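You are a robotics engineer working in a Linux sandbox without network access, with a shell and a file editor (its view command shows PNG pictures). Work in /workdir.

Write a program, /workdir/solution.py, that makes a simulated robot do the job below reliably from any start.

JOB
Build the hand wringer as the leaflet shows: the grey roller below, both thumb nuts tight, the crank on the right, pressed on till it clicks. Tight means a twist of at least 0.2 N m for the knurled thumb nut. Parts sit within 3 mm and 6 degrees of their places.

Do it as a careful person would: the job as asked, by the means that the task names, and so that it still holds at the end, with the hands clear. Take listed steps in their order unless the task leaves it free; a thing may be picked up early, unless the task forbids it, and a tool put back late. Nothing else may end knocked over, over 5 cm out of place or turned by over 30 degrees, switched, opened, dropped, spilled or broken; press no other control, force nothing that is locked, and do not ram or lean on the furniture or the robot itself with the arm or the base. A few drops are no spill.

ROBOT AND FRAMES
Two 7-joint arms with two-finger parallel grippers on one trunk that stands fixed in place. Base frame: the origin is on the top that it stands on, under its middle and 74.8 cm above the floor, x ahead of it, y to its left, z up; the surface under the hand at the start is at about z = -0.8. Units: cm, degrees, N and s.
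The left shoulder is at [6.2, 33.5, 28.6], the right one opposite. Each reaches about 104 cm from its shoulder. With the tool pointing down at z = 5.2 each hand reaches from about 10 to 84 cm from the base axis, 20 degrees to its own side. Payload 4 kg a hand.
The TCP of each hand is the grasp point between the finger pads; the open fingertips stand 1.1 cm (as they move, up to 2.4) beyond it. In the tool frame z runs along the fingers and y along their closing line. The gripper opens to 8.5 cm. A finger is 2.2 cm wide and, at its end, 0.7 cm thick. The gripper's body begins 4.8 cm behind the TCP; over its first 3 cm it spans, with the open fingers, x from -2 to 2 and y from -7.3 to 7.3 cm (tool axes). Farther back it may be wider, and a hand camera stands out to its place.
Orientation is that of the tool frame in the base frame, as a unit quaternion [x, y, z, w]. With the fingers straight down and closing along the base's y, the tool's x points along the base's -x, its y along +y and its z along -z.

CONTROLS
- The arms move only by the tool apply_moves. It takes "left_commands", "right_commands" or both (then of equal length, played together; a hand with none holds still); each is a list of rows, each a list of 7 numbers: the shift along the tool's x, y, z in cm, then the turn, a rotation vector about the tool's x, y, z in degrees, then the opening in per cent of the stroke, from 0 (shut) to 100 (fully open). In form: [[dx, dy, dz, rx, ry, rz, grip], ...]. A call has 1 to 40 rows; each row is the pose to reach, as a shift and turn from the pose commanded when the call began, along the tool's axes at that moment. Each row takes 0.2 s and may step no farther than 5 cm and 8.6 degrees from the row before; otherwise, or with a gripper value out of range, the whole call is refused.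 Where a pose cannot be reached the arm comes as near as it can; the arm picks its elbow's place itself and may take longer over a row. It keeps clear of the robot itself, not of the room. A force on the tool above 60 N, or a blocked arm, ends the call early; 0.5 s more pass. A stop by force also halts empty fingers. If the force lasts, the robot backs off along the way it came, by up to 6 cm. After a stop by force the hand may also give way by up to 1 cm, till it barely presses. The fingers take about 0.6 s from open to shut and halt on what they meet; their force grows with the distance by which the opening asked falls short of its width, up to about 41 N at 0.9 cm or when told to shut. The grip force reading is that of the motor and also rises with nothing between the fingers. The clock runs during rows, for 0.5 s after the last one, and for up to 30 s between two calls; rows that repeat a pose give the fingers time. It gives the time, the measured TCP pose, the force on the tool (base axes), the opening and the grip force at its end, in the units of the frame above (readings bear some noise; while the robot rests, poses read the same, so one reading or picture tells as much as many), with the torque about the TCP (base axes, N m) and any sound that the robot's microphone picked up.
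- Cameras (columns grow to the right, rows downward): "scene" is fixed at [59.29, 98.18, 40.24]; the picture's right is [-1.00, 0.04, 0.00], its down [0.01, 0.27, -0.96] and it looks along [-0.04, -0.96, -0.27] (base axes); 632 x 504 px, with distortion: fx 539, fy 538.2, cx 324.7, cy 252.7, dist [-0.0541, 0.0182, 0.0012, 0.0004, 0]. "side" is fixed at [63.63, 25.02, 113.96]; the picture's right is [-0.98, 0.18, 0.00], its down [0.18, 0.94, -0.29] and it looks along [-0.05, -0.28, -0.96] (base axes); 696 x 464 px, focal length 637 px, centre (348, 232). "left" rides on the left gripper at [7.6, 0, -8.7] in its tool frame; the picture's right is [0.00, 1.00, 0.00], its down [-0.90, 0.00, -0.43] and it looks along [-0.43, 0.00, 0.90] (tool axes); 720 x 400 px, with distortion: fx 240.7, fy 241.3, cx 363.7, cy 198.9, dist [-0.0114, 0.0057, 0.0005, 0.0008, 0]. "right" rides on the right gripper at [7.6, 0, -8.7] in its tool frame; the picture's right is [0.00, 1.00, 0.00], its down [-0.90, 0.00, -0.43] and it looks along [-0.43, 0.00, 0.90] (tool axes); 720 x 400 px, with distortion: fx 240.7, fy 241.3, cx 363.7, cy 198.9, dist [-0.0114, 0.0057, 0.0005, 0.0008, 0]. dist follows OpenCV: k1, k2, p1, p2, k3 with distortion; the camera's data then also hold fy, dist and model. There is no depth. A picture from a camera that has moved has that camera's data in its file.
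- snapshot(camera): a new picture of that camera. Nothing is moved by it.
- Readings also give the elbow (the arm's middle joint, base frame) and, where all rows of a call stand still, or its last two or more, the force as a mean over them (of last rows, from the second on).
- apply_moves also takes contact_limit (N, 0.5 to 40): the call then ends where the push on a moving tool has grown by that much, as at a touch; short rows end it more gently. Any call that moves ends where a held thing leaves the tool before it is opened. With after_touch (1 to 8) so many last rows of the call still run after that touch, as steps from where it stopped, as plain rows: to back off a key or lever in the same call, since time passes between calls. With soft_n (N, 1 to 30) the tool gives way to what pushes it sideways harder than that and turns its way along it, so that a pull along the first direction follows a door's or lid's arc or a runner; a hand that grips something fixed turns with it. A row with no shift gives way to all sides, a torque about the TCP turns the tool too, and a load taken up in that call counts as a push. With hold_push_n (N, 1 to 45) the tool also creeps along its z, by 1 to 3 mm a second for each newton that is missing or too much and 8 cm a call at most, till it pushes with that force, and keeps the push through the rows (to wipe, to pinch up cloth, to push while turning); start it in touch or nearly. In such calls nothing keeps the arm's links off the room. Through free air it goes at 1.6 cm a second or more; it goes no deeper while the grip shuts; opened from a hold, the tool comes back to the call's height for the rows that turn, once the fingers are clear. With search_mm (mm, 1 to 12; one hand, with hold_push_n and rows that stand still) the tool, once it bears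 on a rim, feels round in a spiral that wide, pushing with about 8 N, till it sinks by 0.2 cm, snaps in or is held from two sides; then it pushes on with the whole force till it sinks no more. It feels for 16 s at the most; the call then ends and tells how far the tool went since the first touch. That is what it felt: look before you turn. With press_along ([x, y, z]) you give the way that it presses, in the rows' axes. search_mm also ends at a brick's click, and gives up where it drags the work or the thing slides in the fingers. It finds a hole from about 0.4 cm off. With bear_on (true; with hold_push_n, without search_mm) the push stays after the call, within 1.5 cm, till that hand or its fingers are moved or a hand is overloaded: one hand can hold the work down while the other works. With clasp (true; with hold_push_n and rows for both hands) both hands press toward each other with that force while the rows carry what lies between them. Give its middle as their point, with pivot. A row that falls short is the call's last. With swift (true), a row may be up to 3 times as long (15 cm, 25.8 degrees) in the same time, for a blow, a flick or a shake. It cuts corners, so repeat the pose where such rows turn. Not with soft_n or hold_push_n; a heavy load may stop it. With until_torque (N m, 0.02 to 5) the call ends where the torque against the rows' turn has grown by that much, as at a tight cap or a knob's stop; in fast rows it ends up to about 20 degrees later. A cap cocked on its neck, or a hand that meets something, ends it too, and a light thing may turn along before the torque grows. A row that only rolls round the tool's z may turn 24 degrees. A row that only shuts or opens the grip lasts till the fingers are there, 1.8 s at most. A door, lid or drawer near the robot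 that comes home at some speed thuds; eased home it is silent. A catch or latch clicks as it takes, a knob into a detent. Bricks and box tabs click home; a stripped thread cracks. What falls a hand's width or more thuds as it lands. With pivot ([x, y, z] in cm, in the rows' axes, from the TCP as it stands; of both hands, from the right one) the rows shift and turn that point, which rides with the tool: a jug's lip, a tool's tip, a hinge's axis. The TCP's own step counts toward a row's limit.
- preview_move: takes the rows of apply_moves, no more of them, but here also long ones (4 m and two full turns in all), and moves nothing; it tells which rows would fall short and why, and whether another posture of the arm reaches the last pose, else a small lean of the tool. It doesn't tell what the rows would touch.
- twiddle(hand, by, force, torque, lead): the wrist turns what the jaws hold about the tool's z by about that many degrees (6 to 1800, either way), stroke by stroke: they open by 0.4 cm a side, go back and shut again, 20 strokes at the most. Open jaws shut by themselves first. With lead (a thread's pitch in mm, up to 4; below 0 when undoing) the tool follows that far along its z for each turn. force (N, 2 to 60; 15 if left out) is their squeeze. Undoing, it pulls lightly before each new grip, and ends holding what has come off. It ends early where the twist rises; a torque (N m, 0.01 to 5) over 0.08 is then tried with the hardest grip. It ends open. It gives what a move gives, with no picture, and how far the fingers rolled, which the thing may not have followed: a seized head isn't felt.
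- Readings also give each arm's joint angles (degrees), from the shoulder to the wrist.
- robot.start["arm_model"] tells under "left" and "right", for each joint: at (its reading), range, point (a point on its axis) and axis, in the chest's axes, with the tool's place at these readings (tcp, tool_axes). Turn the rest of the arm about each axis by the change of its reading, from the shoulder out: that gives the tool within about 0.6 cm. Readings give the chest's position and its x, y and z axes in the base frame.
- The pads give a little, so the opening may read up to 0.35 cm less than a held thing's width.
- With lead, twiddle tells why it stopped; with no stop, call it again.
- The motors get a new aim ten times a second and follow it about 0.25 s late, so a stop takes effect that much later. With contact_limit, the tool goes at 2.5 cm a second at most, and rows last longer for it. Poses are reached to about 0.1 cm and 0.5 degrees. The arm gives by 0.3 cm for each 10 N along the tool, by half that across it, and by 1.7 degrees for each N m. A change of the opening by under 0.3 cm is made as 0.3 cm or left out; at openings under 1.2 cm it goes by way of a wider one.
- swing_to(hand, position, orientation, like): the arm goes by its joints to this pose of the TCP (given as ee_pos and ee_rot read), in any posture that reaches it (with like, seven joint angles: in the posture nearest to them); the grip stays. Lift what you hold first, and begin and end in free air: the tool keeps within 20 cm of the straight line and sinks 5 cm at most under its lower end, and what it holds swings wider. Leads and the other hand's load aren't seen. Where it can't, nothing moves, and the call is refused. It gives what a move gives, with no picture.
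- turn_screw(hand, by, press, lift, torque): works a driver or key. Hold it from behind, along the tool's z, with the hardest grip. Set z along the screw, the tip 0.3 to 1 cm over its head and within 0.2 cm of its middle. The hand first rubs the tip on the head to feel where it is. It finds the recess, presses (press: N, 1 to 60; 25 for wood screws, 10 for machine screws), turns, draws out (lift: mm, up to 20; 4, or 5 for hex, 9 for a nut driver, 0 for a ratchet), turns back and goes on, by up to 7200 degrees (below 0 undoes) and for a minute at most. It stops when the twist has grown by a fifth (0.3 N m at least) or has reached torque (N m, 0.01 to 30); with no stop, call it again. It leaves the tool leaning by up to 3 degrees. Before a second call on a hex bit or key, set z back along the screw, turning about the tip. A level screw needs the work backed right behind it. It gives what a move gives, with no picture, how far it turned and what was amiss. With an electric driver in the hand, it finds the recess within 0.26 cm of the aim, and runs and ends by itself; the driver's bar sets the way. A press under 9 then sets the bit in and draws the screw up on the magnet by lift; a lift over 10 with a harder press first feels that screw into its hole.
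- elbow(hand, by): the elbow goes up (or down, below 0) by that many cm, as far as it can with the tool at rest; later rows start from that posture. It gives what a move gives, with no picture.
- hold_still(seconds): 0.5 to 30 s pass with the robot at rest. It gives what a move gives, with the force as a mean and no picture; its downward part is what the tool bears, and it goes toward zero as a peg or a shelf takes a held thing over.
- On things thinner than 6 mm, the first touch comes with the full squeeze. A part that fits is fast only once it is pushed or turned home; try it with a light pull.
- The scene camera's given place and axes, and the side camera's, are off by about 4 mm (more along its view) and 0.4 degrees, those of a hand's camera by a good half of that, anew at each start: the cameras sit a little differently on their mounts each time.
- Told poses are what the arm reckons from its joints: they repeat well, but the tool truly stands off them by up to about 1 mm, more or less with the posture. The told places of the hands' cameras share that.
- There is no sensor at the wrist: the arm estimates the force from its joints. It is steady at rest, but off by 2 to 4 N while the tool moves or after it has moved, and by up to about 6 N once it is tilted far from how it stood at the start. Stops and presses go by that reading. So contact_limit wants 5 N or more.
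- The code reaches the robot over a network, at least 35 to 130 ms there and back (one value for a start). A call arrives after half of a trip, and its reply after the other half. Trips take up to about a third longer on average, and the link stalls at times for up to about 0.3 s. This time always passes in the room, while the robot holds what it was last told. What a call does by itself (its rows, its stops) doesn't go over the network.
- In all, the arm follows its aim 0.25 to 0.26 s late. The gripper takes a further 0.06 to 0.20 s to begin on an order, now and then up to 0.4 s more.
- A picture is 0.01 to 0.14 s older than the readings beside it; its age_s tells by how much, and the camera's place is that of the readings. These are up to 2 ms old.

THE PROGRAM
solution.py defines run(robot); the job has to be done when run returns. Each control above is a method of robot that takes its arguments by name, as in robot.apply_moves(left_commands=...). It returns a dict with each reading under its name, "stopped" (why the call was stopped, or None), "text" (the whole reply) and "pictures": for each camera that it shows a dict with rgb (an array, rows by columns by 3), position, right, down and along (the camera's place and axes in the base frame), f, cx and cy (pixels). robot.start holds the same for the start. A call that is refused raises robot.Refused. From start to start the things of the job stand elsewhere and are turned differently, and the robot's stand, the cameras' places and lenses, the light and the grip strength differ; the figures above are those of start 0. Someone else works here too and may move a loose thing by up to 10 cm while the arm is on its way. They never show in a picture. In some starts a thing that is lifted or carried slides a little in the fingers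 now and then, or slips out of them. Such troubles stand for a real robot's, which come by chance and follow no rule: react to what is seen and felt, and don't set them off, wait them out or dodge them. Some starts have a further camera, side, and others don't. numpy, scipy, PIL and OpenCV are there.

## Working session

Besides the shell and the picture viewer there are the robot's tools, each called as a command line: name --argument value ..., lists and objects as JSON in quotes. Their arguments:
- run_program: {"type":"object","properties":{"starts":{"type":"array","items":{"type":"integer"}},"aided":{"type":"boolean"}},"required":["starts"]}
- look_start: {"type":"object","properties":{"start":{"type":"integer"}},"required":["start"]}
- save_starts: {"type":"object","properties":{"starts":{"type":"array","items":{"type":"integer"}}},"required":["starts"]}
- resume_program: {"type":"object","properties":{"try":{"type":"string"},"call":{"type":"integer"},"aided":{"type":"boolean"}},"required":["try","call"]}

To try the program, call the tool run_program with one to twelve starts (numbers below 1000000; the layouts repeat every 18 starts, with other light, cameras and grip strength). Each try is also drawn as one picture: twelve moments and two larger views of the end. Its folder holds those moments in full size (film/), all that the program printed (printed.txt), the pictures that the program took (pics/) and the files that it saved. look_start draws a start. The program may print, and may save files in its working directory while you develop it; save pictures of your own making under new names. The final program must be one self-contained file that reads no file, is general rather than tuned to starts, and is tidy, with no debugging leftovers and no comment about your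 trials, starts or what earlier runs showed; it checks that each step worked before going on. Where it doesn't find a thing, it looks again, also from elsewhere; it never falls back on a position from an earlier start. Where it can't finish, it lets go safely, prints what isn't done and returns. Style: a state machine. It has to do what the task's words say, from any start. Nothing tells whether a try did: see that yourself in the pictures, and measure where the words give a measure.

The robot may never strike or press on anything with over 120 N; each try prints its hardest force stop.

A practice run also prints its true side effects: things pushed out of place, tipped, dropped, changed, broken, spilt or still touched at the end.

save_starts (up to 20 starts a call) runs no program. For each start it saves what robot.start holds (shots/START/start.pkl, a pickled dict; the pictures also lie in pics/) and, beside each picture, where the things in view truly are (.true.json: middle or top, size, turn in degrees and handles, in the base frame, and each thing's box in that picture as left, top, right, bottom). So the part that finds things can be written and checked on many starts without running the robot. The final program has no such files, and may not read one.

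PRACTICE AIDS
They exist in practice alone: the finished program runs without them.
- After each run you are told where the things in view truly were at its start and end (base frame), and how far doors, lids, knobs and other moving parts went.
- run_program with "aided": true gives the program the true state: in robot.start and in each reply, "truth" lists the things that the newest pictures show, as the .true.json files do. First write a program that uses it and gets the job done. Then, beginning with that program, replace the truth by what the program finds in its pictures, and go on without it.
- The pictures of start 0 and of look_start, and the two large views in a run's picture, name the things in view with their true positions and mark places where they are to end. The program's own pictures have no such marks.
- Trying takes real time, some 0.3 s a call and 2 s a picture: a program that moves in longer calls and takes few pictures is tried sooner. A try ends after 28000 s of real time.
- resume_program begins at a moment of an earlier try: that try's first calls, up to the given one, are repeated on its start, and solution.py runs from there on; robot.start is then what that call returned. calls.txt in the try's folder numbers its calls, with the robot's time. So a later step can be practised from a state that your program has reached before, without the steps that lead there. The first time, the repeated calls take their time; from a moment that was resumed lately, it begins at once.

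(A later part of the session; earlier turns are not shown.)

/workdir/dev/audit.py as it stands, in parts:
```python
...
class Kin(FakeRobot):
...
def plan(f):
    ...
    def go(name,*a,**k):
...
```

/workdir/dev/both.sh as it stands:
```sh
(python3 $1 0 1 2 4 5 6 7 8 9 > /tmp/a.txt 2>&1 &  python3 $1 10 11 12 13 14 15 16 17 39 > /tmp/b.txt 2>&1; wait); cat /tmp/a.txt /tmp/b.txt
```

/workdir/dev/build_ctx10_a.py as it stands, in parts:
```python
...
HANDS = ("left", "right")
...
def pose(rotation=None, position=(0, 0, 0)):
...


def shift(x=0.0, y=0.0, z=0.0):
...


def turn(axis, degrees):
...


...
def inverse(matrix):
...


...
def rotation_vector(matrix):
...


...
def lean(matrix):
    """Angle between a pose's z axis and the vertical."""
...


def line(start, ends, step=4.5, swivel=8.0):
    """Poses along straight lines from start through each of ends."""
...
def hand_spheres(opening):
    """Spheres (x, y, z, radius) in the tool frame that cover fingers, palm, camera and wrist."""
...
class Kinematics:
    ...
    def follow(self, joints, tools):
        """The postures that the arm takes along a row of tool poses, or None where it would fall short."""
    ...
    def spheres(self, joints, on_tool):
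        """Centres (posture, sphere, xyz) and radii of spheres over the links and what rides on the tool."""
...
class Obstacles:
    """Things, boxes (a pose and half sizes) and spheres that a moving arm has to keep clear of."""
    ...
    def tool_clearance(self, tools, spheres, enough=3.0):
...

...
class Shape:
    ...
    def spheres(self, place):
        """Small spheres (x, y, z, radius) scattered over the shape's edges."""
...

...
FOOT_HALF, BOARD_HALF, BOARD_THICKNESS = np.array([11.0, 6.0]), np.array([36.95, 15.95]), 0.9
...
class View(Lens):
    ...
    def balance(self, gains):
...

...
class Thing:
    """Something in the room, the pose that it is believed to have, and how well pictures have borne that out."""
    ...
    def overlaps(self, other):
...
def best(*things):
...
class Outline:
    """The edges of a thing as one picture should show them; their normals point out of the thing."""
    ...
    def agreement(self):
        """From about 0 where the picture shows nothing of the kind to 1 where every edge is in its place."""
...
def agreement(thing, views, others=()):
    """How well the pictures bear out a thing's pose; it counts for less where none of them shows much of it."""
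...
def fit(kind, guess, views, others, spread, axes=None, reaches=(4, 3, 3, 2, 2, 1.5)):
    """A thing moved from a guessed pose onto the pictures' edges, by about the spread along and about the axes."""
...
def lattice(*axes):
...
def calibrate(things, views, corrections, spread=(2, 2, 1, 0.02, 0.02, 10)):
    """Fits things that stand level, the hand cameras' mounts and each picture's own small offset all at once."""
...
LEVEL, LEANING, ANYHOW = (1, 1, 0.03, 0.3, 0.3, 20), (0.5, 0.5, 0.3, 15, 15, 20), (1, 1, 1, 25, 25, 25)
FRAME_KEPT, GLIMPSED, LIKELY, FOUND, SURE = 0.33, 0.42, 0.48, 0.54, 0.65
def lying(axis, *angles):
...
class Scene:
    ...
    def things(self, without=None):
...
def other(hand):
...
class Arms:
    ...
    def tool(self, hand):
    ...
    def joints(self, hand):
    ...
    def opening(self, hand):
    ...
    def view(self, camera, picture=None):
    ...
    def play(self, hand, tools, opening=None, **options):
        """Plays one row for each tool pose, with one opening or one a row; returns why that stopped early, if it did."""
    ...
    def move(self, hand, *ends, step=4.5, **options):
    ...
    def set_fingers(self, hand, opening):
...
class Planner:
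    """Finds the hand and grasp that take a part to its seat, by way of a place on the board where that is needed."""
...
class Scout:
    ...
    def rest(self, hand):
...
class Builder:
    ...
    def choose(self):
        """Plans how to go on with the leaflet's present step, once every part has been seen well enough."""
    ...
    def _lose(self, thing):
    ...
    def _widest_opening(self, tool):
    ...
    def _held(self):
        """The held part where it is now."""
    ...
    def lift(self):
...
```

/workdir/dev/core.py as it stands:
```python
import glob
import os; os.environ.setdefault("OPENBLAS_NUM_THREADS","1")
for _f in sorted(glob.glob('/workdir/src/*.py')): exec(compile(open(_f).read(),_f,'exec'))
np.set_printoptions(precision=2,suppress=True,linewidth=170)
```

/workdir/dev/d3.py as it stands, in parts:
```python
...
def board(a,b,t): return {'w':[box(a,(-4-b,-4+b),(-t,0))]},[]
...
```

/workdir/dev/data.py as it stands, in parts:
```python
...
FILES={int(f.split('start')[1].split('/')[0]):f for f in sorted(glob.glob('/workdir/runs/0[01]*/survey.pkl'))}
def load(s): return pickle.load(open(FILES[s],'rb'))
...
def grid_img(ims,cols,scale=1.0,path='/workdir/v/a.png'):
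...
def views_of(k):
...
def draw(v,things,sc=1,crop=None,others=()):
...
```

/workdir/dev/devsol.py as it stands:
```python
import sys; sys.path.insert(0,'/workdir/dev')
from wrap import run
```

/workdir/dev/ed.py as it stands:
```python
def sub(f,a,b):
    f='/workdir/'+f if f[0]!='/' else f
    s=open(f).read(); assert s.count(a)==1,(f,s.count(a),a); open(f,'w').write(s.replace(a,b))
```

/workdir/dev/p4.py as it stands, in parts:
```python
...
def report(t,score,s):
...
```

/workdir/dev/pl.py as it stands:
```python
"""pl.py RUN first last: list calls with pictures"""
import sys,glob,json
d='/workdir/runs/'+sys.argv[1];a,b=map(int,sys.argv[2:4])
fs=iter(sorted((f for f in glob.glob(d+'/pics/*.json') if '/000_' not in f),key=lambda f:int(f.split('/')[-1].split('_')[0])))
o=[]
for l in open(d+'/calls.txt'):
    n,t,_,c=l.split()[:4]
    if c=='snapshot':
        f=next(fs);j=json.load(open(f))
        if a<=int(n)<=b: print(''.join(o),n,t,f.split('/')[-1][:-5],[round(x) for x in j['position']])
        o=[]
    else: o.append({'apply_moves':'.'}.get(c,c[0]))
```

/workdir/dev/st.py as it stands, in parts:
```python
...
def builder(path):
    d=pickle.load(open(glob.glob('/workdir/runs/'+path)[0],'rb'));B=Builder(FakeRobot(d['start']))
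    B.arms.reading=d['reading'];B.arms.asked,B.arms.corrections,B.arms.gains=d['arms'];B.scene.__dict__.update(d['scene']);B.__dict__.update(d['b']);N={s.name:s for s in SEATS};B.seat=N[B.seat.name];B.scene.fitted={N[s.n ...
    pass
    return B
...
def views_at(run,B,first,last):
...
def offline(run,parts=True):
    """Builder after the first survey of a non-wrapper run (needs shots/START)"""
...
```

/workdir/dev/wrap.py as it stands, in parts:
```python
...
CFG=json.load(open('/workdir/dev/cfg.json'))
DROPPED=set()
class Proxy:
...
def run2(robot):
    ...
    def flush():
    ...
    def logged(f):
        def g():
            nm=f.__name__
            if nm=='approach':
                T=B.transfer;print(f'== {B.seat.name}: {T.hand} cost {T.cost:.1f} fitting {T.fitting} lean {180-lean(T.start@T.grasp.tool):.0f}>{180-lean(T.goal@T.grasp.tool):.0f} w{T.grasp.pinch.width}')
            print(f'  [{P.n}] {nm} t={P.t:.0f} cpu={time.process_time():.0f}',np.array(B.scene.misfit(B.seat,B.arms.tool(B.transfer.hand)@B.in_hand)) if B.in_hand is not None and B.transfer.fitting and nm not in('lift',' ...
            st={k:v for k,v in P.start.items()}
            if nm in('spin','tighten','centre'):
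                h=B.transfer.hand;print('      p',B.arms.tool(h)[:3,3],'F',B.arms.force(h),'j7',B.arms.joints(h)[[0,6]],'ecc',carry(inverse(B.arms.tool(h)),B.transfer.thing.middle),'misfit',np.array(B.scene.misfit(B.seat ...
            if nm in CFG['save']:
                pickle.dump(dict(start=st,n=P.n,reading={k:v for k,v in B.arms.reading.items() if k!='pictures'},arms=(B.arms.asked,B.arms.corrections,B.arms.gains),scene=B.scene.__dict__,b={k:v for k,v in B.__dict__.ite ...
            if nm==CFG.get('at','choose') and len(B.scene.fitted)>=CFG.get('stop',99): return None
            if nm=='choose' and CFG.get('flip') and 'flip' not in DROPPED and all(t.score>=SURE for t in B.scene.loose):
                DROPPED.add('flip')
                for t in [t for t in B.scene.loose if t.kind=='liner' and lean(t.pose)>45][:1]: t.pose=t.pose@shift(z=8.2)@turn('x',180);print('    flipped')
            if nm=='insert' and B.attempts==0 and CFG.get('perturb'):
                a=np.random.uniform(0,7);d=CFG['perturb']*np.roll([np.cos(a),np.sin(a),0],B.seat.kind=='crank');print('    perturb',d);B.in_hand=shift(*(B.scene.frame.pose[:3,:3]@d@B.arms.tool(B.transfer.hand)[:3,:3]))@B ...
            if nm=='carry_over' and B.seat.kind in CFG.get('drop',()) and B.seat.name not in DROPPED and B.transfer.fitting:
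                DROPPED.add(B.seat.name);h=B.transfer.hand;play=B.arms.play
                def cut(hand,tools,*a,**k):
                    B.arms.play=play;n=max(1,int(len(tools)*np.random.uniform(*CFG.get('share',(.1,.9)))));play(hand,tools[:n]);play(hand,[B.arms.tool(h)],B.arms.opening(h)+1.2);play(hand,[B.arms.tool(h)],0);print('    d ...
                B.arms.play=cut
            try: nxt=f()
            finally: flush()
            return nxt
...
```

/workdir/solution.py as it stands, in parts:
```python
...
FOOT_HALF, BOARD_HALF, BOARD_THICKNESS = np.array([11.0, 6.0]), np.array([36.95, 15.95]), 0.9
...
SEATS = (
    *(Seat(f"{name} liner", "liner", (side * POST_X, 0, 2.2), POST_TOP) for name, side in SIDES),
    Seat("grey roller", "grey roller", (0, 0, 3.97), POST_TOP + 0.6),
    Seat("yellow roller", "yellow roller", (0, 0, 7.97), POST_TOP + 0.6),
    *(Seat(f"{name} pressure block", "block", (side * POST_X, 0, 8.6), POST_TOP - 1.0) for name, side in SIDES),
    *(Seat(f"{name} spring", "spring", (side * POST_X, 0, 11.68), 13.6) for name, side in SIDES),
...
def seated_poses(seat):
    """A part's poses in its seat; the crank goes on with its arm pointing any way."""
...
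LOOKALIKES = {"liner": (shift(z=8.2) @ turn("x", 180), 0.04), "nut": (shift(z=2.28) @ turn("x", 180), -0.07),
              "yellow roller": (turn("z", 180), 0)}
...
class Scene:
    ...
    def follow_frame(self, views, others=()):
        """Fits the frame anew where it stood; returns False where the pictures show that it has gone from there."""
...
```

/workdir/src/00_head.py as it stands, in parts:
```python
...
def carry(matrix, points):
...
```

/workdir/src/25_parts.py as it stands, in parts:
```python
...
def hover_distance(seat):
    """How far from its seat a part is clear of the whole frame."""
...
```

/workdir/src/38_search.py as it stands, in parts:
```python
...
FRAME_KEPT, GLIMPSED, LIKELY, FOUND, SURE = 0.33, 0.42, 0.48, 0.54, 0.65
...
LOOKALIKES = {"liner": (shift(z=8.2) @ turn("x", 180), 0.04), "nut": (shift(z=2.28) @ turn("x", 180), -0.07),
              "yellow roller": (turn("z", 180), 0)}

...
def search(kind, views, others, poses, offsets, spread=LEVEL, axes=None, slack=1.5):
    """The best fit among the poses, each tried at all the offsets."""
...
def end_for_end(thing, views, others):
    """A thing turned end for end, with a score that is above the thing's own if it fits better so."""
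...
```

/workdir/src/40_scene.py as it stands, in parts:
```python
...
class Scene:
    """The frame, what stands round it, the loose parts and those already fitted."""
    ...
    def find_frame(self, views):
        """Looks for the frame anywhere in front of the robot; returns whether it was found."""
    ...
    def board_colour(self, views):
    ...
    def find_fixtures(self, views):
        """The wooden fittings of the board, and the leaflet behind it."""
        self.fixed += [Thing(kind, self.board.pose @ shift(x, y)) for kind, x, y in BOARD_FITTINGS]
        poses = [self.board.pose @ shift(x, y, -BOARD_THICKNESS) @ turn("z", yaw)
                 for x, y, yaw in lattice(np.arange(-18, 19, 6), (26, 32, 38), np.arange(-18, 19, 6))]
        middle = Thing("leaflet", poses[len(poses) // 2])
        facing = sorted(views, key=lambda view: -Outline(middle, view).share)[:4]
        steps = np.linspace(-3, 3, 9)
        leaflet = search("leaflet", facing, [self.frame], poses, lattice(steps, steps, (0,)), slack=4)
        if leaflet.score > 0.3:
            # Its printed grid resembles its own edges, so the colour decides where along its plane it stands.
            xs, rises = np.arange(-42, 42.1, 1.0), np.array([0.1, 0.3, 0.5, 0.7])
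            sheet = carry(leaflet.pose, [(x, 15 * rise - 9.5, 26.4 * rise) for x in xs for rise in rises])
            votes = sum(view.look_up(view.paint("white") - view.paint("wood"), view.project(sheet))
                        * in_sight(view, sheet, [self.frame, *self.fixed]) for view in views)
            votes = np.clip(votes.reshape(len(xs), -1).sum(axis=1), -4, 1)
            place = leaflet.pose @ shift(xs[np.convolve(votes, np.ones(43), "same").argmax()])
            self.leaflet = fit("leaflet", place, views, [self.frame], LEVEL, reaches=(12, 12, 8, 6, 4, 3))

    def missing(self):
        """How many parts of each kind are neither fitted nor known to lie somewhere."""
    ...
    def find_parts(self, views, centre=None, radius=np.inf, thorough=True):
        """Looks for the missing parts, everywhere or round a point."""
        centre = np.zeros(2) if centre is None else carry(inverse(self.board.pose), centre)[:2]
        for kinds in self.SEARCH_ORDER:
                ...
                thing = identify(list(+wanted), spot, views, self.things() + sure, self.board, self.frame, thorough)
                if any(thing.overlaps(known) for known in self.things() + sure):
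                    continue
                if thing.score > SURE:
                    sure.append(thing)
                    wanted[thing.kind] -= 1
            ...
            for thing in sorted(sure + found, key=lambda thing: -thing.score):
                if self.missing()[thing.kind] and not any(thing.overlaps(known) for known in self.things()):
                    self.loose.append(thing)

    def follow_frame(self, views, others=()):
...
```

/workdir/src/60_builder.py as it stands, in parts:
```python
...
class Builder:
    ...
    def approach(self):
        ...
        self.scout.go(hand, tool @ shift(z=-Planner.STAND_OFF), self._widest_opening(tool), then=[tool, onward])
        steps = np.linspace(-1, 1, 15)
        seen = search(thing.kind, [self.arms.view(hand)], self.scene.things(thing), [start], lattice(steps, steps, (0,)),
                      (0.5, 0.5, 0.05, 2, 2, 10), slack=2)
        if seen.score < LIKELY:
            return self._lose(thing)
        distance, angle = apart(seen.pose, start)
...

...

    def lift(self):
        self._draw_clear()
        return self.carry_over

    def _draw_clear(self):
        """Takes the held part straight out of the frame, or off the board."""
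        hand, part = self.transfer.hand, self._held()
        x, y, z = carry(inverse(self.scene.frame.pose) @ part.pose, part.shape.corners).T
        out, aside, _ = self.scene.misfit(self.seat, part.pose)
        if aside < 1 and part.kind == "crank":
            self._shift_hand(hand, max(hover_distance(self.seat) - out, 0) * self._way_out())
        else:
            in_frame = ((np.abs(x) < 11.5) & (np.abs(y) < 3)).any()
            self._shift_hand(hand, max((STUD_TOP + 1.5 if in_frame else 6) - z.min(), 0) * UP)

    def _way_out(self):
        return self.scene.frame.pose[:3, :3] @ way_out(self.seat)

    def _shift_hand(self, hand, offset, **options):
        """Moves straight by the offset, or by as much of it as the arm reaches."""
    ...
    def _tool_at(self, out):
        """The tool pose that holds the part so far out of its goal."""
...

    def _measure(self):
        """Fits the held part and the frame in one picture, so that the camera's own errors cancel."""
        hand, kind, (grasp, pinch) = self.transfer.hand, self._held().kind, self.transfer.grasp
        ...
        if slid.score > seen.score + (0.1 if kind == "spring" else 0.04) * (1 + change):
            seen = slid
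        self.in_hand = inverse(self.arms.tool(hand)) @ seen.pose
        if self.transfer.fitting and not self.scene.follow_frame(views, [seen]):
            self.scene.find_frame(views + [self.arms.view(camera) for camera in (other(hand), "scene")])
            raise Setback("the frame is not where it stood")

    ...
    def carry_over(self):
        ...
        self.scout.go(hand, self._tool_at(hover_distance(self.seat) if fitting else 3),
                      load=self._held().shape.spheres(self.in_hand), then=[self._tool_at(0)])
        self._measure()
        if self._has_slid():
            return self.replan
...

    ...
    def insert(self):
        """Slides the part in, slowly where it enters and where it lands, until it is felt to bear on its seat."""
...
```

```bash
cd /workdir && python3 - <<'E'
import sys; sys.path.insert(0,'dev')
from ed import sub
sub('src/38_search.py','''              "yellow roller": (turn("z", 180), 0)}''','''              "block": (shift(z=4.95) @ turn("x", 180), 0.02), "yellow roller": (turn("z", 180), 0)}''')
sub('src/60_builder.py','''        steps = np.linspace(-1, 1, 15)
        seen = search(thing.kind, [self.arms.view(hand)], self.scene.things(thing), [start], lattice(steps, steps, (0,)),
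                      (0.5, 0.5, 0.05, 2, 2, 10), slack=2)
        if seen.score < LIKELY:
''','''        views, others, steps = [self.arms.view(hand)], self.scene.things(thing), np.linspace(-1, 1, 15)
        seen = search(thing.kind, views, others, [start], lattice(steps, steps, (0,)), (0.5, 0.5, 0.05, 2, 2, 10), slack=2)
        if thing.kind == "block":
            seen = best(seen, end_for_end(seen, views, others))
        if seen.score < LIKELY:
''')
sub('src/60_builder.py','''    def _measure(self):
''','''    def _measure(self, either_end=False):
''')
sub('src/60_builder.py','''            seen = slid
''','''            seen = slid
        if either_end:
            seen = best(seen, end_for_end(seen, views, others))
''')
sub('src/60_builder.py','''then=[self._tool_at(0)])
        self._measure()
''','''then=[self._tool_at(0)])
        self._measure(either_end=self.seat.kind == "block")
''')
E
cd dev; cat p9.py | head -30; cat > t.py <<'E'
from st import *
import collections
# leaflet error in the recorded runs
T={}
for k in FILES:
    s=load(k)[0];l=[t for t in s['truth'] if 'leaflet' in t['name']]
    if l: T[k%18]=l[0]
for d in sorted(glob.glob('/workdir/runs/04*')+glob.glob('/workdir/runs/051*')):
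    fs=sorted(glob.glob(d+'/st*.pkl'));k=int(d.split('start')[1])%18
    if not fs or k not in T: continue
    L=pickle.load(open(fs[0],'rb'))['scene']['leaflet'];t=T[k]
    if L is None: print(d[14:],'none');continue
    D=inverse(shift(*t['centre'])@turn('z',t['yaw']))@L.pose
    print(k,round(L.score,2),D[:2,3].round(1),np.degrees(rotation_vector(D))[2].round(1),end=' | ')
E
python3 t.py
```

```text
from data import *
from p4 import report
import time,sys,core
for k in map(int,sys.argv[1:]):
    s,A,sv,vs=views_of(k);S=Scene([A.kinematics[h].shoulder for h in HANDS]);sv=[v for v in sv if v.camera!='side']
    if not S.find_frame(sv): print(k,'no frame');continue
    for c in ('left','right','scene'):
        g=128/S.board_colour([v for v in sv+vs if v.camera==c])
        for v in sv+vs:
            if v.camera==c: v.balance(g)
    calibrate([S.frame,S.board],[v for v in vs+sv if v.camera in HANDS],A.corrections);S.find_fixtures(sv+vs);out=''
    for zh in(.14,.02):
        core.SHAPES['spring']=Shape({"coil": [lathe("z", [(0, .76), (0.13, .89), (2.07, .89), (2.2, .76)], sides=32)]}, spacing=0.15,holes=[(lathe("z", [(z, .62)]), way * UP) for z, way in ((zh, -1), (2.2-zh, 1))])
        S.loose=[t for t in S.loose if t.kind!='spring'];S.find_parts(vs,thorough=False)
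        out+=' || '+'|'.join(report(t,t.score,s)+f' L{lean(t.pose):.0f}' for t in S.loose if t.kind=='spring')
    print(k,out,dict(S.missing()) or '',[report(t,t.score,s) for t in S.loose if t.kind!='spring' and '!' in report(t,t.score,s)],flush=True)
4 0.52 [-0.1  0.1] 0.5 | 9 0.46 [-0.2  0.3] 1.6 | 10 0.56 [-0.  -0.1] -0.0 | 11 0.57 [0.1 0. ] 0.7 | 12 0.45 [0.1 0.5] -0.1 | 13 0.56 [-0.2 -0.3] 0.5 | 14 0.54 [-0.  0.] 0.4 | 15 0.42 [-0.   0.2] 1.0 | 16 0.51 [-0.1  0.2] 0.7 | 17 0.53 [-0.   0.1] -0.0 | 4 0.48 [0.2 0.2] 0.4 | 15 0.53 [0.  0.2] 0.5 | 0 0.47 [0.2 0. ] -0.3 | 1 0.62 [-0.1 -0. ] 0.6 | 2 0.42 [0. 0.] -0.6 | 3 0.58 [ 0.2 -0.1] -0.2 | 5 0.52 [-0.1  0. ] 0.2 | 6 0.47 [-0.2  0.2] -0.2 | 7 0.49 [-0.1  0.1] 0.9 | 8 0.41 [-6.3  2.6] 2.3 | 9 0.59 [-0.1  0.2] 1.3 | 10 0.64 [-0.4  0. ] -0.1 | 11 0.7 [ 0.2 -0. ] 0.3 | 12 0.44 [-0.1  0.1] 0.6 | 13 0.61 [-0.9 -0.3] 2.5 | 14 0.55 [ 0.2 -0. ] 0.3 | 16 0.57 [-0.  0.] 0.5 | 17 0.64 [0.1 0.1] 0.2 | 2 0.62 [ 0.1 -0. ] -0.2 | 10 0.63 [-0. -0.] 0.0 | 12 0.47 [-0.1  0.1] 0.4 | 17 0.5 [-0.7  0. ] -0.1 | 2 0.57 [0.1 0.1] -0.7 | 6 0.6 [-0.2  0.2] 0.6 | 10 0.5 [-0.3  0.1] -0.4 | 12 0.61 [-0.1  0. ] 0.1 | 14 0.47 [0.1 0.1] 0.3 | 17 0.47 [0.1 0. ] 0.2 | 6 0.58 [-0.2  0.2] 0.6 | 10 0.5 [-0.3  0.1] -0.4 | 0 0.52 [0.  0.2] 0.4 | 1 0.48 [-0.1  0.1] 1.1 | 3 0.54 [0. 0.] -0.0 | 4 0.63 [-0.2  0.1] 0.4 | 5 0.45 [-0.1  0. ] -0.2 | 6 0.53 [-0.2  0.1] 0.4 | 7 0.56 [-0.1 -0. ] 0.4 | 8 0.35 [0.2 0.1] 0.0 | 9 0.5 [0.6 0.3] 1.5 | 6 0.52 [-0.2  0.1] 0.4 | 10 0.55 [-0.1 -0. ] 0.2 | 11 0.6 [0.3 0.1] 0.4 | 12 0.51 [-0.1  0.2] 0.2 | 14 0.64 [0.2 0. ] 0.4 | 15 0.39 [-0.   0.2] 1.1 | 16 0.48 [-0.1  0.1] 0.5 | 17 0.58 [ 0.4 -0. ] 0.2 | 0 0.62 [-0.   0.1] 0.3 | 6 0.55 [-0.3  0.2] 0.0 | 
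```

```bash
cd /workdir && python3 - <<'E'
import sys; sys.path.insert(0,'dev')
from ed import sub
sub('src/40_scene.py','''            self.leaflet = fit("leaflet", place, views, [self.frame], LEVEL, reaches=(12, 12, 8, 6, 4, 3))
''','''            self.leaflet = best(*(fit("leaflet", guess, views, [self.frame], LEVEL, reaches=(12, 12, 8, 6, 4, 3))
                                  for guess in place @ lying("z", -6, -3, 0, 3, 6)))
''')
sub('src/40_scene.py','''                if any(thing.overlaps(known) for known in self.things() + sure):
                    continue
''','''                if self._is_taken(thing, sure):
                    continue
''')
sub('src/40_scene.py','''                if self.missing()[thing.kind] and not any(thing.overlaps(known) for known in self.things()):
                    self.loose.append(thing)
''','''                if self.missing()[thing.kind] and not self._is_taken(thing):
                    self.loose.append(thing)

    def _is_taken(self, thing, others=()):
        """Whether something else is known to be where a thing is seen; the leaflet's place is known only roughly."""
        known = self.things(self.leaflet if thing.score > SURE else None)
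        return any(thing.overlaps(other) for other in (*known, *others))
''')
E
cd dev; cat > p10.py <<'E'
from st import *
from p4 import report
import time,sys,core
for k in map(int,sys.argv[1:]):
    s,A,sv,vs=views_of(k);S=Scene([A.kinematics[h].shoulder for h in HANDS]);sv=[v for v in sv if v.camera!='side']
    if not S.find_frame(sv): print(k,'no frame');continue
    for c in ('left','right','scene'):
        g=128/S.board_colour([v for v in sv+vs if v.camera==c])
        for v in sv+vs:
            if v.camera==c: v.balance(g)
    calibrate([S.frame,S.board],[v for v in vs+sv if v.camera in HANDS],A.corrections);t0=time.time();S.find_fixtures(sv+vs);t0=time.time()-t0
    t=[t for t in s['truth'] if 'leaflet' in t['name']][0];L=S.leaflet;D=inverse(shift(*t['centre'])@turn('z',t['yaw']))@L.pose
    S.find_parts(vs,thorough=False)
    print(k,round(t0,1),round(L.score,2),D[:2,3].round(1),np.degrees(rotation_vector(D))[2].round(1),dict(S.missing()) or '',[round(lean(t.pose)) for t in S.loose if t.kind=='block'],[report(t,t.score,s) for t in S.loose if '!' in report(t,t.score,s)],flush=True)
E
sh both.sh p10.py; cat > t.py <<'E'
from st import *
for r in('064_start255','064_start254','064_start258','064_start253'):
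    B=offline(r);S=B.scene;print(S.missing(),S.leaflet.pose[:3,3],S.leaflet.score,np.degrees(np.arctan2(*S.leaflet.pose[1::-1,0])))
E
python3 t.py
```

```text
0 1.2 0.48 [-0.2  0.4] 1.4  [0, 5] ['crank 0.81 !!d0.25 yaw90 tilt86/88']
1 1.3 0.55 [-0.1 -0.1] 0.5  [0, 0] []
2 1.2 0.63 [0.1 0.2] -0.9  [0, 0] []
4 1.3 0.63 [-0.1 -0. ] -0.0  [0, 0] []
5 1.2 0.54 [-0.1  0. ] 0.5  [2, 6] []
6 1.2 0.6 [-0.2  0.3] 1.3  [0, 0] []
7 1.4 0.53 [0.1 0.1] 0.3  [0, 0] []
8 1.3 0.56 [-0.1  0.1] 0.1  [0, 0] []
9 1.3 0.54 [-0.   0.2] 0.2  [0, 0] []
10 1.3 0.62 [-0.1  0. ] -0.1  [0, 0] ['spring 0.64 !!d0.27 yaw37 tilt0/0']
11 1.2 0.27 [-0.5  2.2] 2.9  [0, 4] []
12 1.3 0.6 [-0.1  0.1] 0.4  [0, 58] []
13 1.2 0.54 [ 0. -0.] -0.2  [58, 1] []
14 1.3 0.62 [ 0. -0.] 0.6  [1, 0] []
15 1.4 0.48 [-0.1  0.2] 0.9  [0, 0] ['liner 0.54 !!d0.99 yaw-0 tilt0/0']
16 1.3 0.52 [0.  0.1] 0.8  [0, 1] []
17 1.3 0.53 [ 0. -0.] 0.4  [6, 0] []
39 1.2 0.54 [-0. -0.] -0.4  [0, 0] []
Counter() [30.18 20.46  0.04] 0.3655473291756677 97.78647640292597
Counter() [27.91 17.55 -0.66] 0.6172247169862314 46.50224343916705
Counter() [ 25.18 -23.63   0.04] 0.407815657038862 144.35009824082164
Counter() [ 46.12 -16.29  -0.4 ] 0.5553482523247558 167.5566813432075
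```

```bash
cd /workdir/dev; cat > t.py <<'E'
from st import *
from data import draw
B=offline('064_start255',False);S=B.scene;views=B.sv+B.first_views
T=Thing('leaflet',shift(28.6,20.8,0.04)@turn('z',101))
print([ (v.camera,round(Outline(T,v,[S.frame]).share,2),round(agreement(T,[v],[S.frame]),2),round(agreement(S.leaflet,[v],[S.frame]),2)) for v in views])
f=fit('leaflet',T.pose,views,[S.frame],LEVEL,reaches=(12, 12, 8, 6, 4, 3));print(f.pose[:3,3],f.score)
f=fit('leaflet',T.pose,views,[S.frame],LEVEL);print(f.pose[:3,3],f.score)
vs=sorted(views,key=lambda v:-Outline(T,v).share)[:4]
grid_img([draw(v,[S.leaflet]) for v in vs],2)
E
python3 t.py
```

```text
[('left', np.float64(0.25), np.float64(0.39), np.float64(0.18)), ('left', np.float64(0.25), np.float64(0.37), np.float64(0.34)), ('left', np.float64(0.3), np.float64(0.39), np.float64(0.45)), ('left', np.float64(0.0), 0.0, 0.0), ('right', np.float64(0.32), np.float64(0.35), np.float64(0.4)), ('right', np.float64(0.12), np.float64(0.32), np.float64(0.27)), ('right', np.float64(0.0), 0.0, 0.0), ('right', np.float64(0.07), np.float64(0.21), np.float64(0.18)), ('left', np.float64(0.32), np.float64(0.36), np.float64(0.4)), ('right', np.float64(0.33), np.float64(0.24), np.float64(0.4)), ('scene', np.float64(0.8), np.float64(0.19), np.float64(0.33))]
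[28.68 20.91  0.18] 0.5127654446168028
[28.68 20.94  0.15] 0.515044481977073
```

View /workdir/v/a.png

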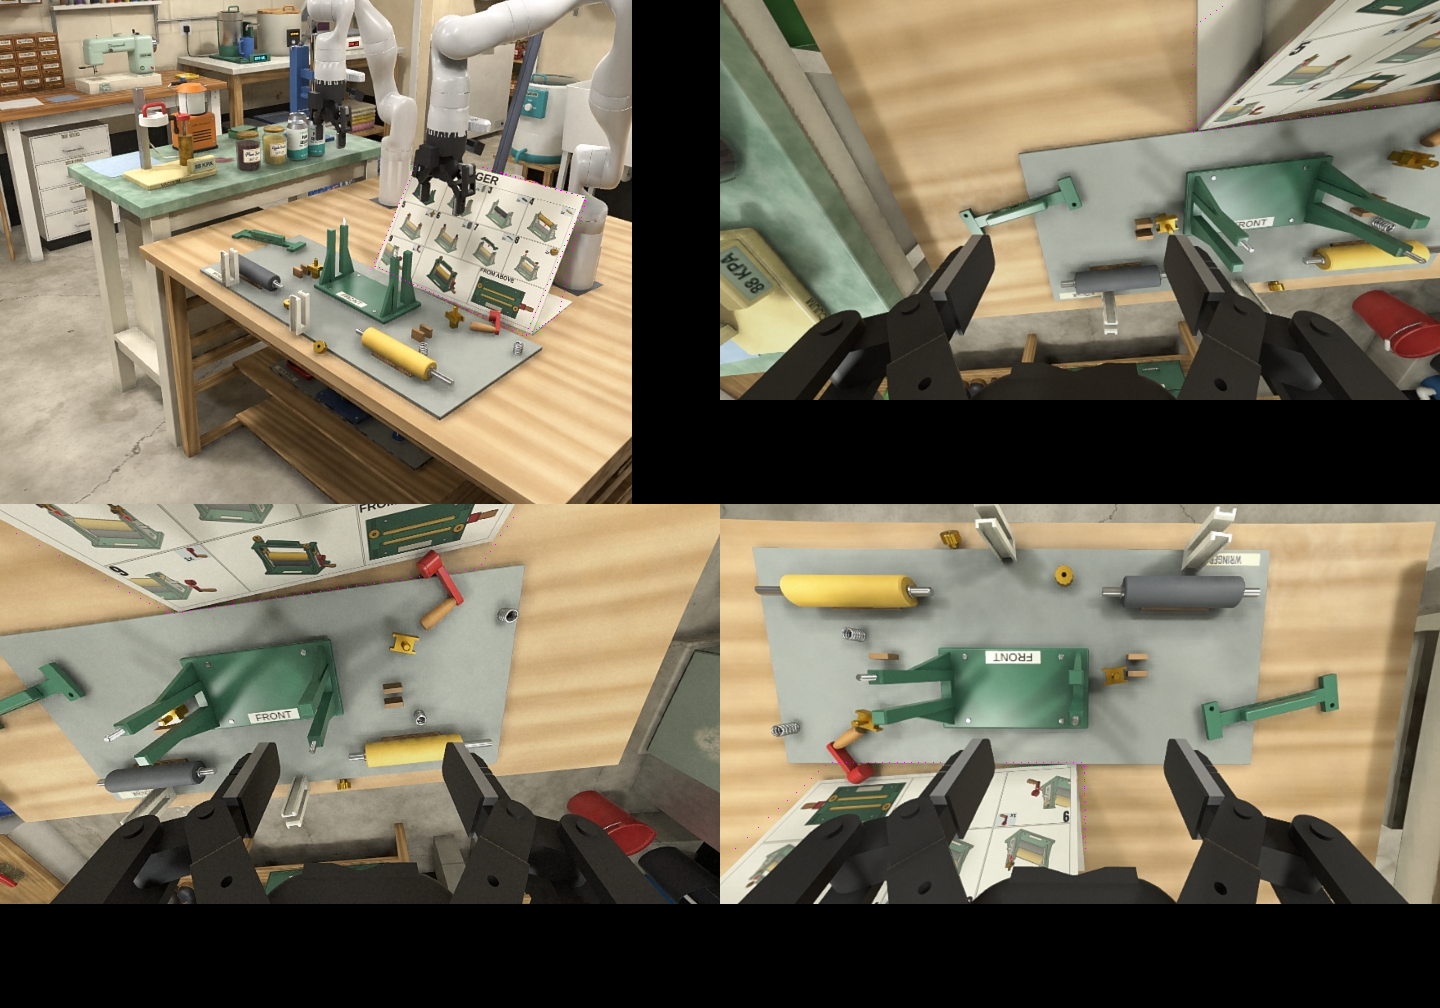

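```bash
cd /workdir && python3 - <<'E'
import sys; sys.path.insert(0,'dev')
from ed import sub
sub('src/40_scene.py','''            self.leaflet = best(*(fit("leaflet", guess, views, [self.frame], LEVEL, reaches=(12, 12, 8, 6, 4, 3))
                                  for guess in place @ lying("z", -6, -3, 0, 3, 6)))
''','''            guesses = [place @ shift(y=y) @ turn("z", yaw) for y, yaw in lattice(np.linspace(-3, 3, 5), (-6, -3, 0, 3, 6))]
            self.leaflet = best(*(fit("leaflet", guess, views, [self.frame], LEVEL, reaches=(12, 12, 8, 6, 4, 3))
                                  for guess in guesses))
''')
E
cd dev; sh both.sh p10.py | cut -c1-40 | tr '\n' '|'; cat > t.py <<'E'
from st import *
for r in('064_start255','064_start254','064_start258','064_start253'):
    B=offline(r);S=B.scene;print(S.missing(),S.leaflet.pose[:3,3],S.leaflet.score,np.degrees(np.arctan2(*S.leaflet.pose[1::-1,0])))
E
python3 t.py; python3 pl.py 064_start254 135 190 | awk '{print $1,$2,$3,$4,$5$6$7}' | tr '\n' ';'
```

```text
0 2.5 0.48 [-0.2  0.4] 1.4  [0, 5] ['cra|1 2.6 0.58 [-0.1 -0. ] 0.5  [0, 0] []|2 2.3 0.63 [0.1 0.2] -0.9  [0, 0] []|4 2.7 0.63 [-0.1 -0. ] -0.0  [0, 0] []|5 2.6 0.54 [-0.1  0. ] 0.5  [2, 6] []|6 2.5 0.6 [-0.2  0.3] 1.3  [0, 0] []|7 3.0 0.53 [0.1 0.1] 0.3  [0, 0] []|8 2.3 0.56 [-0.1  0.1] 0.1  [0, 0] []|9 2.5 0.54 [-0.   0.2] 0.2  [0, 0] []|10 2.8 0.62 [-0.1  0. ] -0.1  [0, 0] ['s|11 2.4 0.37 [0.1 0. ] 0.2  [0, 4] []|12 2.6 0.61 [-0.1  0.1] 0.4  [0, 58] []|13 2.6 0.54 [ 0. -0.] -0.2  [58, 1] []|14 2.6 0.62 [ 0. -0.] 0.6  [1, 0] []|15 2.9 0.48 [-0.1  0.2] 0.9  [0, 0] ['li|16 2.6 0.53 [-0.   0.1] 0.7  [0, 1] []|17 2.7 0.53 [ 0. -0.] 0.4  [6, 0] []|39 2.4 0.54 [-0. -0.] -0.4  [0, 0] []|Counter() [28.73 20.47  0.01] 0.42073647234502076 101.2812679403475
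Counter() [27.91 17.55 -0.66] 0.6172247169862314 46.50224343916705
Counter() [ 25.18 -23.63   0.04] 0.407815657038862 144.35009824082164
Counter() [ 46.12 -16.29  -0.4 ] 0.5553482523247558 167.5566813432075
.... 137 303.9 165_left [60,0,30];. 139 306.4 167_left [60,0,26];... 143 314.7 171_left [60,0,29];. 145 321.7 174_left [15,-25,19];.. 148 331.8 177_right [29,-18,16];. 150 334.4 179_right [31,-32,16];.ssss. 157 358.3 187_right [3,-21,18];..... 163 395.4 195_right [46,-3,33];. 165 397.4 197_right [46,-4,31];. 167 400.2 199_right [46,-3,30];.... 172 410.6 204_right [42,-6,33];. 174 416.9 207_right [47,-15,18];..... 180 443.8 214_right [34,-1,29];e. 183 448.1 217_right [34,-1,28];...... 190 475.1 225_right [44,-12,27];
```

```bash
cd /workdir/dev && grep -n "BOARD_HALF.*=" ../src/25_parts.py; grep -n "^def line" -A12 ../src/00_head.py; cat > audit2.py <<'E'
from audit import *
import os
def trial2(f,T):
    B=builder(f.split('runs/')[1]);B.transfer=T._replace(thing=min(B.scene.loose,key=lambda t:np.linalg.norm(t.middle-T.thing.middle)));R=Kin(B.arms.robot.start);R.A=B.arms;B.arms.robot=R;R.width=0;R.tools=[]
    _, hand, thing, grasp, start, goal, fitting = B.transfer
    B.scout.rest(other(hand));tool=start@grasp.tool
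    B.scout.go(hand,tool@shift(z=-Planner.STAND_OFF),B._widest_opening(tool),then=[tool,shift(z=3)@tool])
    B.arms.move(hand,tool);R.width=grasp.pinch.width;B.arms.set_fingers(hand,0);B._lose(thing);B.in_hand=inverse(grasp.tool)
    R.tools=[tool];B.lift();n=len(R.tools);load=B._held().shape.spheres(B.in_hand);t=time.process_time()
    B.scout.go(hand,B._tool_at(hover_distance(B.seat) if fitting else 3),load=load,then=[B._tool_at(0)])
    P=np.array([carry(inverse(B.scene.board.pose)@t@B.in_hand,thing.shape.middle) for t in R.tools])
    g=Obstacles(B.scene.things()).tool_clearance(R.tools,np.vstack([hand_spheres(R.width),load]))
    return thing.kind,f[14:],n,P,g,time.process_time()-t
i=int(sys.argv[1]);cache=f'/tmp/plans{i}.pkl'
if not os.path.exists(cache):
    fs=sorted(glob.glob('/workdir/runs/04[6-9]*/st*choose.pkl')+glob.glob('/workdir/runs/051*/st*choose.pkl'))[i::2]
    pickle.dump([(f,T) for f in fs if not builder(f.split('runs/')[1]).clicked for T in [plan(f)] if T],open(cache,'wb'))
out=[]
for f,T in pickle.load(open(cache,'rb')):
    try: out.append(trial2(f,T))
    except Setback as e: print(f,e)
pickle.dump(out,open(f'/tmp/paths{i}.pkl','wb'))
E
cat > an2.py <<'E'
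import pickle,numpy as np,cv2
R=sum((pickle.load(open(f'/tmp/paths{i}.pkl','rb')) for i in(0,1)),[]);print(len(R),'time',sum(r[5] for r in R),max(r[5] for r in R))
im=np.full((720,1320,3),255,np.uint8);px=lambda P:np.int32(np.c_[660+12*P[:,0],330-12*P[:,1]])
cv2.rectangle(im,*map(tuple,px(np.array([[-37,-15],[37,15]])).tolist()),(0,0,0),2)
C=dict(zip(['liner','block','spring','nut','bar','crank','grey roller','yellow roller'],[(200,120,0),(0,140,200),(200,0,200),(0,0,0),(0,160,0),(0,0,255),(150,150,150),(0,220,220)]))
for k,f,n,P,g,t in R: cv2.polylines(im,[px(P)],False,C[k],1);cv2.circle(im,px(P)[0].tolist(),4,C[k],-1)
cv2.imwrite('/workdir/v/a.png',im)
for k in C:
    r=[x for x in R if x[0]==k];print(k,len(r),'rows with y<-12 and z>4:',np.mean([((x[3][:,1]<-12)&(x[3][:,2]>x[3][0,2]+2)).sum() for x in r]).round(2),'rows',np.mean([len(x[3]) for x in r]).round(1),'top',np.mean([x[3][:,2].max() for x in r]).round(1),'lift gap below start',sorted(round(float(x[4][:x[2]].min()),2) for x in r if x[4][:x[2]].min()<min(x[4][0]-.05,.5)))
E
export OMP_NUM_THREADS=1 OPENBLAS_NUM_THREADS=1; (python3 audit2.py 0 & python3 audit2.py 1; wait); python3 an2.py
```

```text
5:FOOT_HALF, BOARD_HALF, BOARD_THICKNESS = np.array([11.0, 6.0]), np.array([36.95, 15.95]), 0.9
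20:    "board": Shape({"board": [box(*BOARD_HALF, (-BOARD_THICKNESS, 0))]}, spacing=1.5),
87:def line(start, ends, step=4.5, swivel=8.0):
88-    """Poses along straight lines from start through each of ends."""
89-    poses = []
90-    for end in ends:
91-        distance, angle = apart(start, end)
92-        count = int(max(1, np.ceil(distance / step), np.ceil(angle / swivel)))
93-        spin = rotation_vector(inverse(start) @ end)
94-        for share in np.arange(1, count + 1) / count:
95-            between = start @ nudge([0, 0, 0, *(spin * share)])
96-            between[:3, 3] = start[:3, 3] + share * (end[:3, 3] - start[:3, 3])
97-            poses.append(between)
98-        start = end
99-    return poses
341 time 38.83311924900039 5.444574597999974
liner 85 rows with y<-12 and z>4: 0.73 rows 24.3 top 20.7 lift gap below start []
block 47 rows with y<-12 and z>4: 0.51 rows 23.2 top 19.5 lift gap below start []
spring 50 rows with y<-12 and z>4: 0.0 rows 25.1 top 19.4 lift gap below start []
nut 65 rows with y<-12 and z>4: 2.68 rows 22.0 top 18.4 lift gap below start []
bar 21 rows with y<-12 and z>4: 0.0 rows 20.6 top 19.8 lift gap below start []
crank 23 rows with y<-12 and z>4: 0.0 rows 23.2 top 10.4 lift gap below start []
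grey roller 31 rows with y<-12 and z>4: 0.0 rows 22.7 top 20.6 lift gap below start []
yellow roller 19 rows with y<-12 and z>4: 0.0 rows 16.6 top 20.6 lift gap below start []
```

View /workdir/v/a.png

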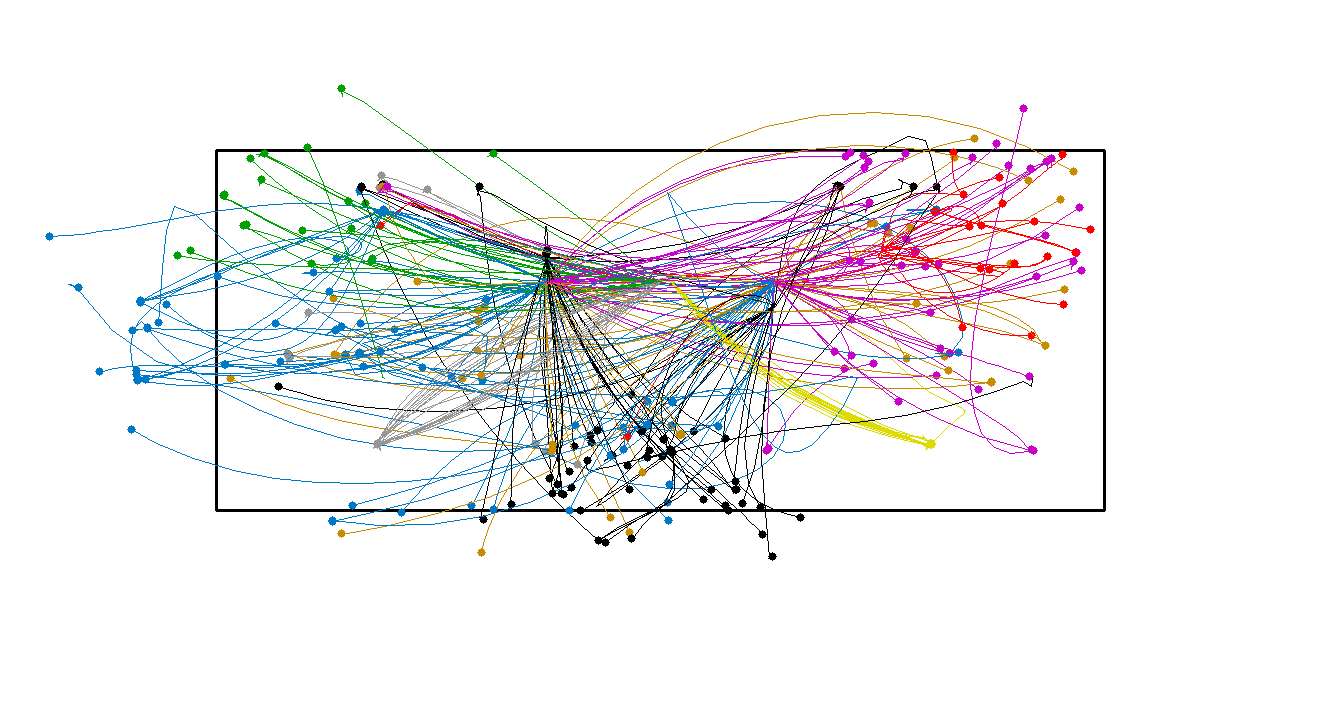

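```bash
cd /workdir && python3 - <<'E'
import sys; sys.path.insert(0,'dev')
from ed import sub
sub('src/60_builder.py','''    def lift(self):
        self._draw_clear()
        return self.carry_over
''','''    def lift(self):
        self._draw_inward()
        self._draw_clear()
        return self.carry_over

    def _draw_inward(self):
        """Brings a part from near the table's front edge in over the board, low down, as far as the way is free."""
        hand, part, board = self.transfer.hand, self._held(), self.scene.board.pose
        _, y, z = carry(inverse(board) @ part.pose, part.shape.corners).T
        if y.mean() > 5 - BOARD_HALF[1]:
            return
        raised = shift(z=max(0.9 - z.min(), 0.5)) @ self.arms.tool(hand)
        tools = [raised, *line(raised, [shift(*((8 - BOARD_HALF[1] - y.mean()) * board[:3, 1])) @ raised], 1.0)]
        spheres = np.vstack([hand_spheres(self.arms.opening(hand)), part.shape.spheres(self.in_hand)])
        gaps = Obstacles(self.scene.things()).tool_clearance(tools + [shift(z=3) @ tool for tool in tools], spheres)
        tools = tools[:np.cumprod(gaps.reshape(2, -1).min(axis=0) > 1).sum()]
        if tools and self.arms.kinematics[hand].follow(self.arms.joints(hand), [*tools, shift(z=5) @ tools[-1]]) is not None:
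            self.arms.play(hand, line(self.arms.tool(hand), [raised, *tools], 1.1))
''')
E
cd dev; export OMP_NUM_THREADS=1 OPENBLAS_NUM_THREADS=1; (python3 audit2.py 0 & python3 audit2.py 1; wait); python3 an2.py; grep -n "def spheres" -A14 ../src/20_shapes.py
```

```text
341 time 40.910670228000065 5.517297167999999
liner 85 rows with y<-12 and z>4: 0.48 rows 24.9 top 20.7 lift gap below start []
block 47 rows with y<-12 and z>4: 0.21 rows 24.1 top 19.5 lift gap below start []
spring 50 rows with y<-12 and z>4: 0.0 rows 25.1 top 19.4 lift gap below start []
nut 65 rows with y<-12 and z>4: 0.2 rows 26.6 top 18.8 lift gap below start []
bar 21 rows with y<-12 and z>4: 0.0 rows 20.6 top 19.8 lift gap below start []
crank 23 rows with y<-12 and z>4: 0.0 rows 23.2 top 10.4 lift gap below start []
grey roller 31 rows with y<-12 and z>4: 0.0 rows 22.8 top 20.6 lift gap below start []
yellow roller 19 rows with y<-12 and z>4: 0.0 rows 16.6 top 20.6 lift gap below start []
56:    def spheres(self, place):
57-        """Small spheres (x, y, z, radius) scattered over the shape's edges."""
58-        return np.c_[carry(place, self.scattered), np.full(len(self.scattered), 0.2)]
59-
60-    @staticmethod
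61-    def _edges(hull, spacing):
62-        for face, neighbours in enumerate(hull.neighbors):
63-            for corner, other in enumerate(neighbours):
64-                normal_a, normal_b = hull.equations[[face, other], :3]
65-                if other > face and normal_a @ normal_b < 0.9999:
66-                    a, b = hull.points[np.delete(hull.simplices[face], corner)]
67-                    count = max(1, round(np.linalg.norm(b - a) / spacing))
68-                    for share in (np.arange(count) + 0.5) / count:
69-                        yield a + share * (b - a), unit(b - a), normal_a, normal_b, np.linalg.norm(b - a) / count
70-
```

```bash
cd /workdir && python3 - <<'E'
import sys; sys.path.insert(0,'dev')
from ed import sub
sub('src/60_builder.py','''        _, y, z = carry(inverse(board) @ part.pose, part.shape.corners).T
        if y.mean() > 5 - BOARD_HALF[1]:
            return
        raised = shift(z=max(0.9 - z.min(), 0.5)) @ self.arms.tool(hand)
        tools = [raised, *line(raised, [shift(*((8 - BOARD_HALF[1] - y.mean()) * board[:3, 1])) @ raised], 1.0)]
''','''        inside = BOARD_HALF[1] + carry(inverse(board), part.middle)[1]
        if inside > 5:
            return
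        raised = shift(z=2 * BOARD_THICKNESS) @ self.arms.tool(hand)
        tools = [raised, *line(raised, [shift(*((8 - inside) * board[:3, 1])) @ raised], 1.0)]
''')
sub('dev/wrap.py',"B.arms.reading=d['reading'];","B.arms.reading=d['reading'] or now;")
sub('dev/wrap.py',"            try: nxt=f()\n            finally: flush()","""            e=core.end_for_end
            if nm=='approach' and CFG.get('blind') and 'grip' not in DROPPED: core.end_for_end=lambda t,*a:t
            if nm=='grip': DROPPED.add('grip')
            try: nxt=f()
            finally: flush();core.end_for_end=e""")
E
cd dev; cat > t.py <<'E'
from st import *
run='064_start253';B=offline(run);S=B.scene
S.loose=[t for t in S.loose if t.kind in('bar','crank','spring')]
V={v.n:v for v in views_at(run,B,157,200)}
S.fitted={s:seated_poses(s)[0] for s in SEATS[:5]};S.follow_frame([V[181]])
vs=[V[165],V[167]];S.find_parts(vs,np.array([52,21,2.]),10)
for t in S.loose:
    t.score=max(t.score,SURE);print(t.kind,t.middle,lean(t.pose))
    if t.kind=='block' and lean(t.pose)>90: t.pose=t.pose@LOOKALIKES['block'][0]
B.seat=SEATS[5];B.surveys=2
pickle.dump(dict(start=B.arms.robot.start,n=181,reading=None,arms=(B.arms.asked,B.arms.corrections,B.arms.gains),scene=S.__dict__,b={k:v for k,v in B.__dict__.items() if k not in('arms','scene','planner','scout','first_views') and not callable(v)},state='choose'),open('/tmp/r253.pkl','wb'))
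E
python3 t.py; echo '{"save":["choose","recover","inspect","replan"],"resume":"/workdir/dev/r253.pkl","blind":true,"stop":8}' > cfg.json; cp /tmp/r253.pkl .; cp devsol.py ../solution.py
```

```text
bar [69.74 -2.03  1.7 ] 0.11281804525772855
crank [12.    5.31  1.6 ] 85.8162402123321
spring [26.17  9.7   1.6 ] 0.011469591369702286
spring [14.68 11.58  1.6 ] 0.004449092868796893
nut [46.16 26.93  1.32] 0.011715352421801543
nut [47.84 18.75  1.33] 0.014837842872679129
block [52.52 20.36  2.31] 57.9922861447262
```

resume_program --try "064_start253" --call 181

```text
start 253: the program ran to its end; ended at 748 s after 89 calls; force stops 0; side effects: none; picture: runs/067_start253/film.png
truly, at the start (base frame, cm): bearing liner middle [91.2, 8.2, 0.8], turned 63.0 degrees; pressure block middle [54.9, 27.7, 3.0], turned -19.0 degrees; wringer spring middle [14.7, 11.6, 1.6], turned -163.0 degrees; bearing liner middle [70.9, 10.3, 4.6], turned 175.0 degrees; pressure block middle [14.1, 16.4, 3.0], turned -43.0 degrees; wringer spring middle [26.2, 9.7, 1.6], turned -67.0 degrees; grey roller middle [72.6, 17.8, 2.5], turned 79.0 degrees; yellow roller middle [27.5, 26.8, 2.5], turned 79.0 degrees; top bar middle [69.7, -2.0, 1.7], turned 169.0 degrees; knurled thumb nut middle [53.7, 22.6, 1.4], turned 79.0 degrees; knurled thumb nut middle [46.1, 27.0, 1.4], turned 69.0 degrees; wringer crank middle [12.1, 5.3, 1.6], turned 12.0 degrees; hand wringer leaflet middle [45.9, -16.1, 12.9], turned 167.0 degrees; wringer frame middle [46.9, 9.2, 8.4], turned 169.0 degrees; wringer board middle [47.7, 13.1, 1.1], turned 169.0 degrees
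truly, at the end (base frame, cm): bearing liner middle [37.3, 12.1, 6.8], turned 166.0 degrees; pressure block middle [37.3, 12.1, 11.6], turned -14.0 degrees; wringer spring middle [37.3, 12.2, 13.3], turned 164.0 degrees; bearing liner middle [55.8, 7.6, 6.8], turned -14.0 degrees; pressure block middle [55.7, 7.7, 11.6], turned 166.0 degrees; wringer spring middle [55.7, 7.7, 13.3], turned 35.0 degrees; grey roller middle [46.5, 9.9, 4.5], turned 76.0 degrees; yellow roller middle [45.5, 10.0, 8.5], turned 76.0 degrees; top bar middle [69.7, -2.0, 1.7], turned 169.0 degrees; knurled thumb nut middle [47.8, 18.8, 1.4], turned 80.0 degrees; knurled thumb nut middle [46.1, 27.0, 1.4], turned 69.0 degrees; wringer crank middle [12.0, 5.3, 1.6], turned 12.0 degrees; wringer frame middle [46.5, 9.9, 8.4], turned 166.0 degrees; wringer board middle [47.7, 13.1, 1.1], turned 169.0 degrees; hand wringer leaflet middle [45.9, -16.1, 12.9], turned 167.0 degrees
right pressure block: it lay where no hand could take it
right pressure block: it lay where no hand could take it
```

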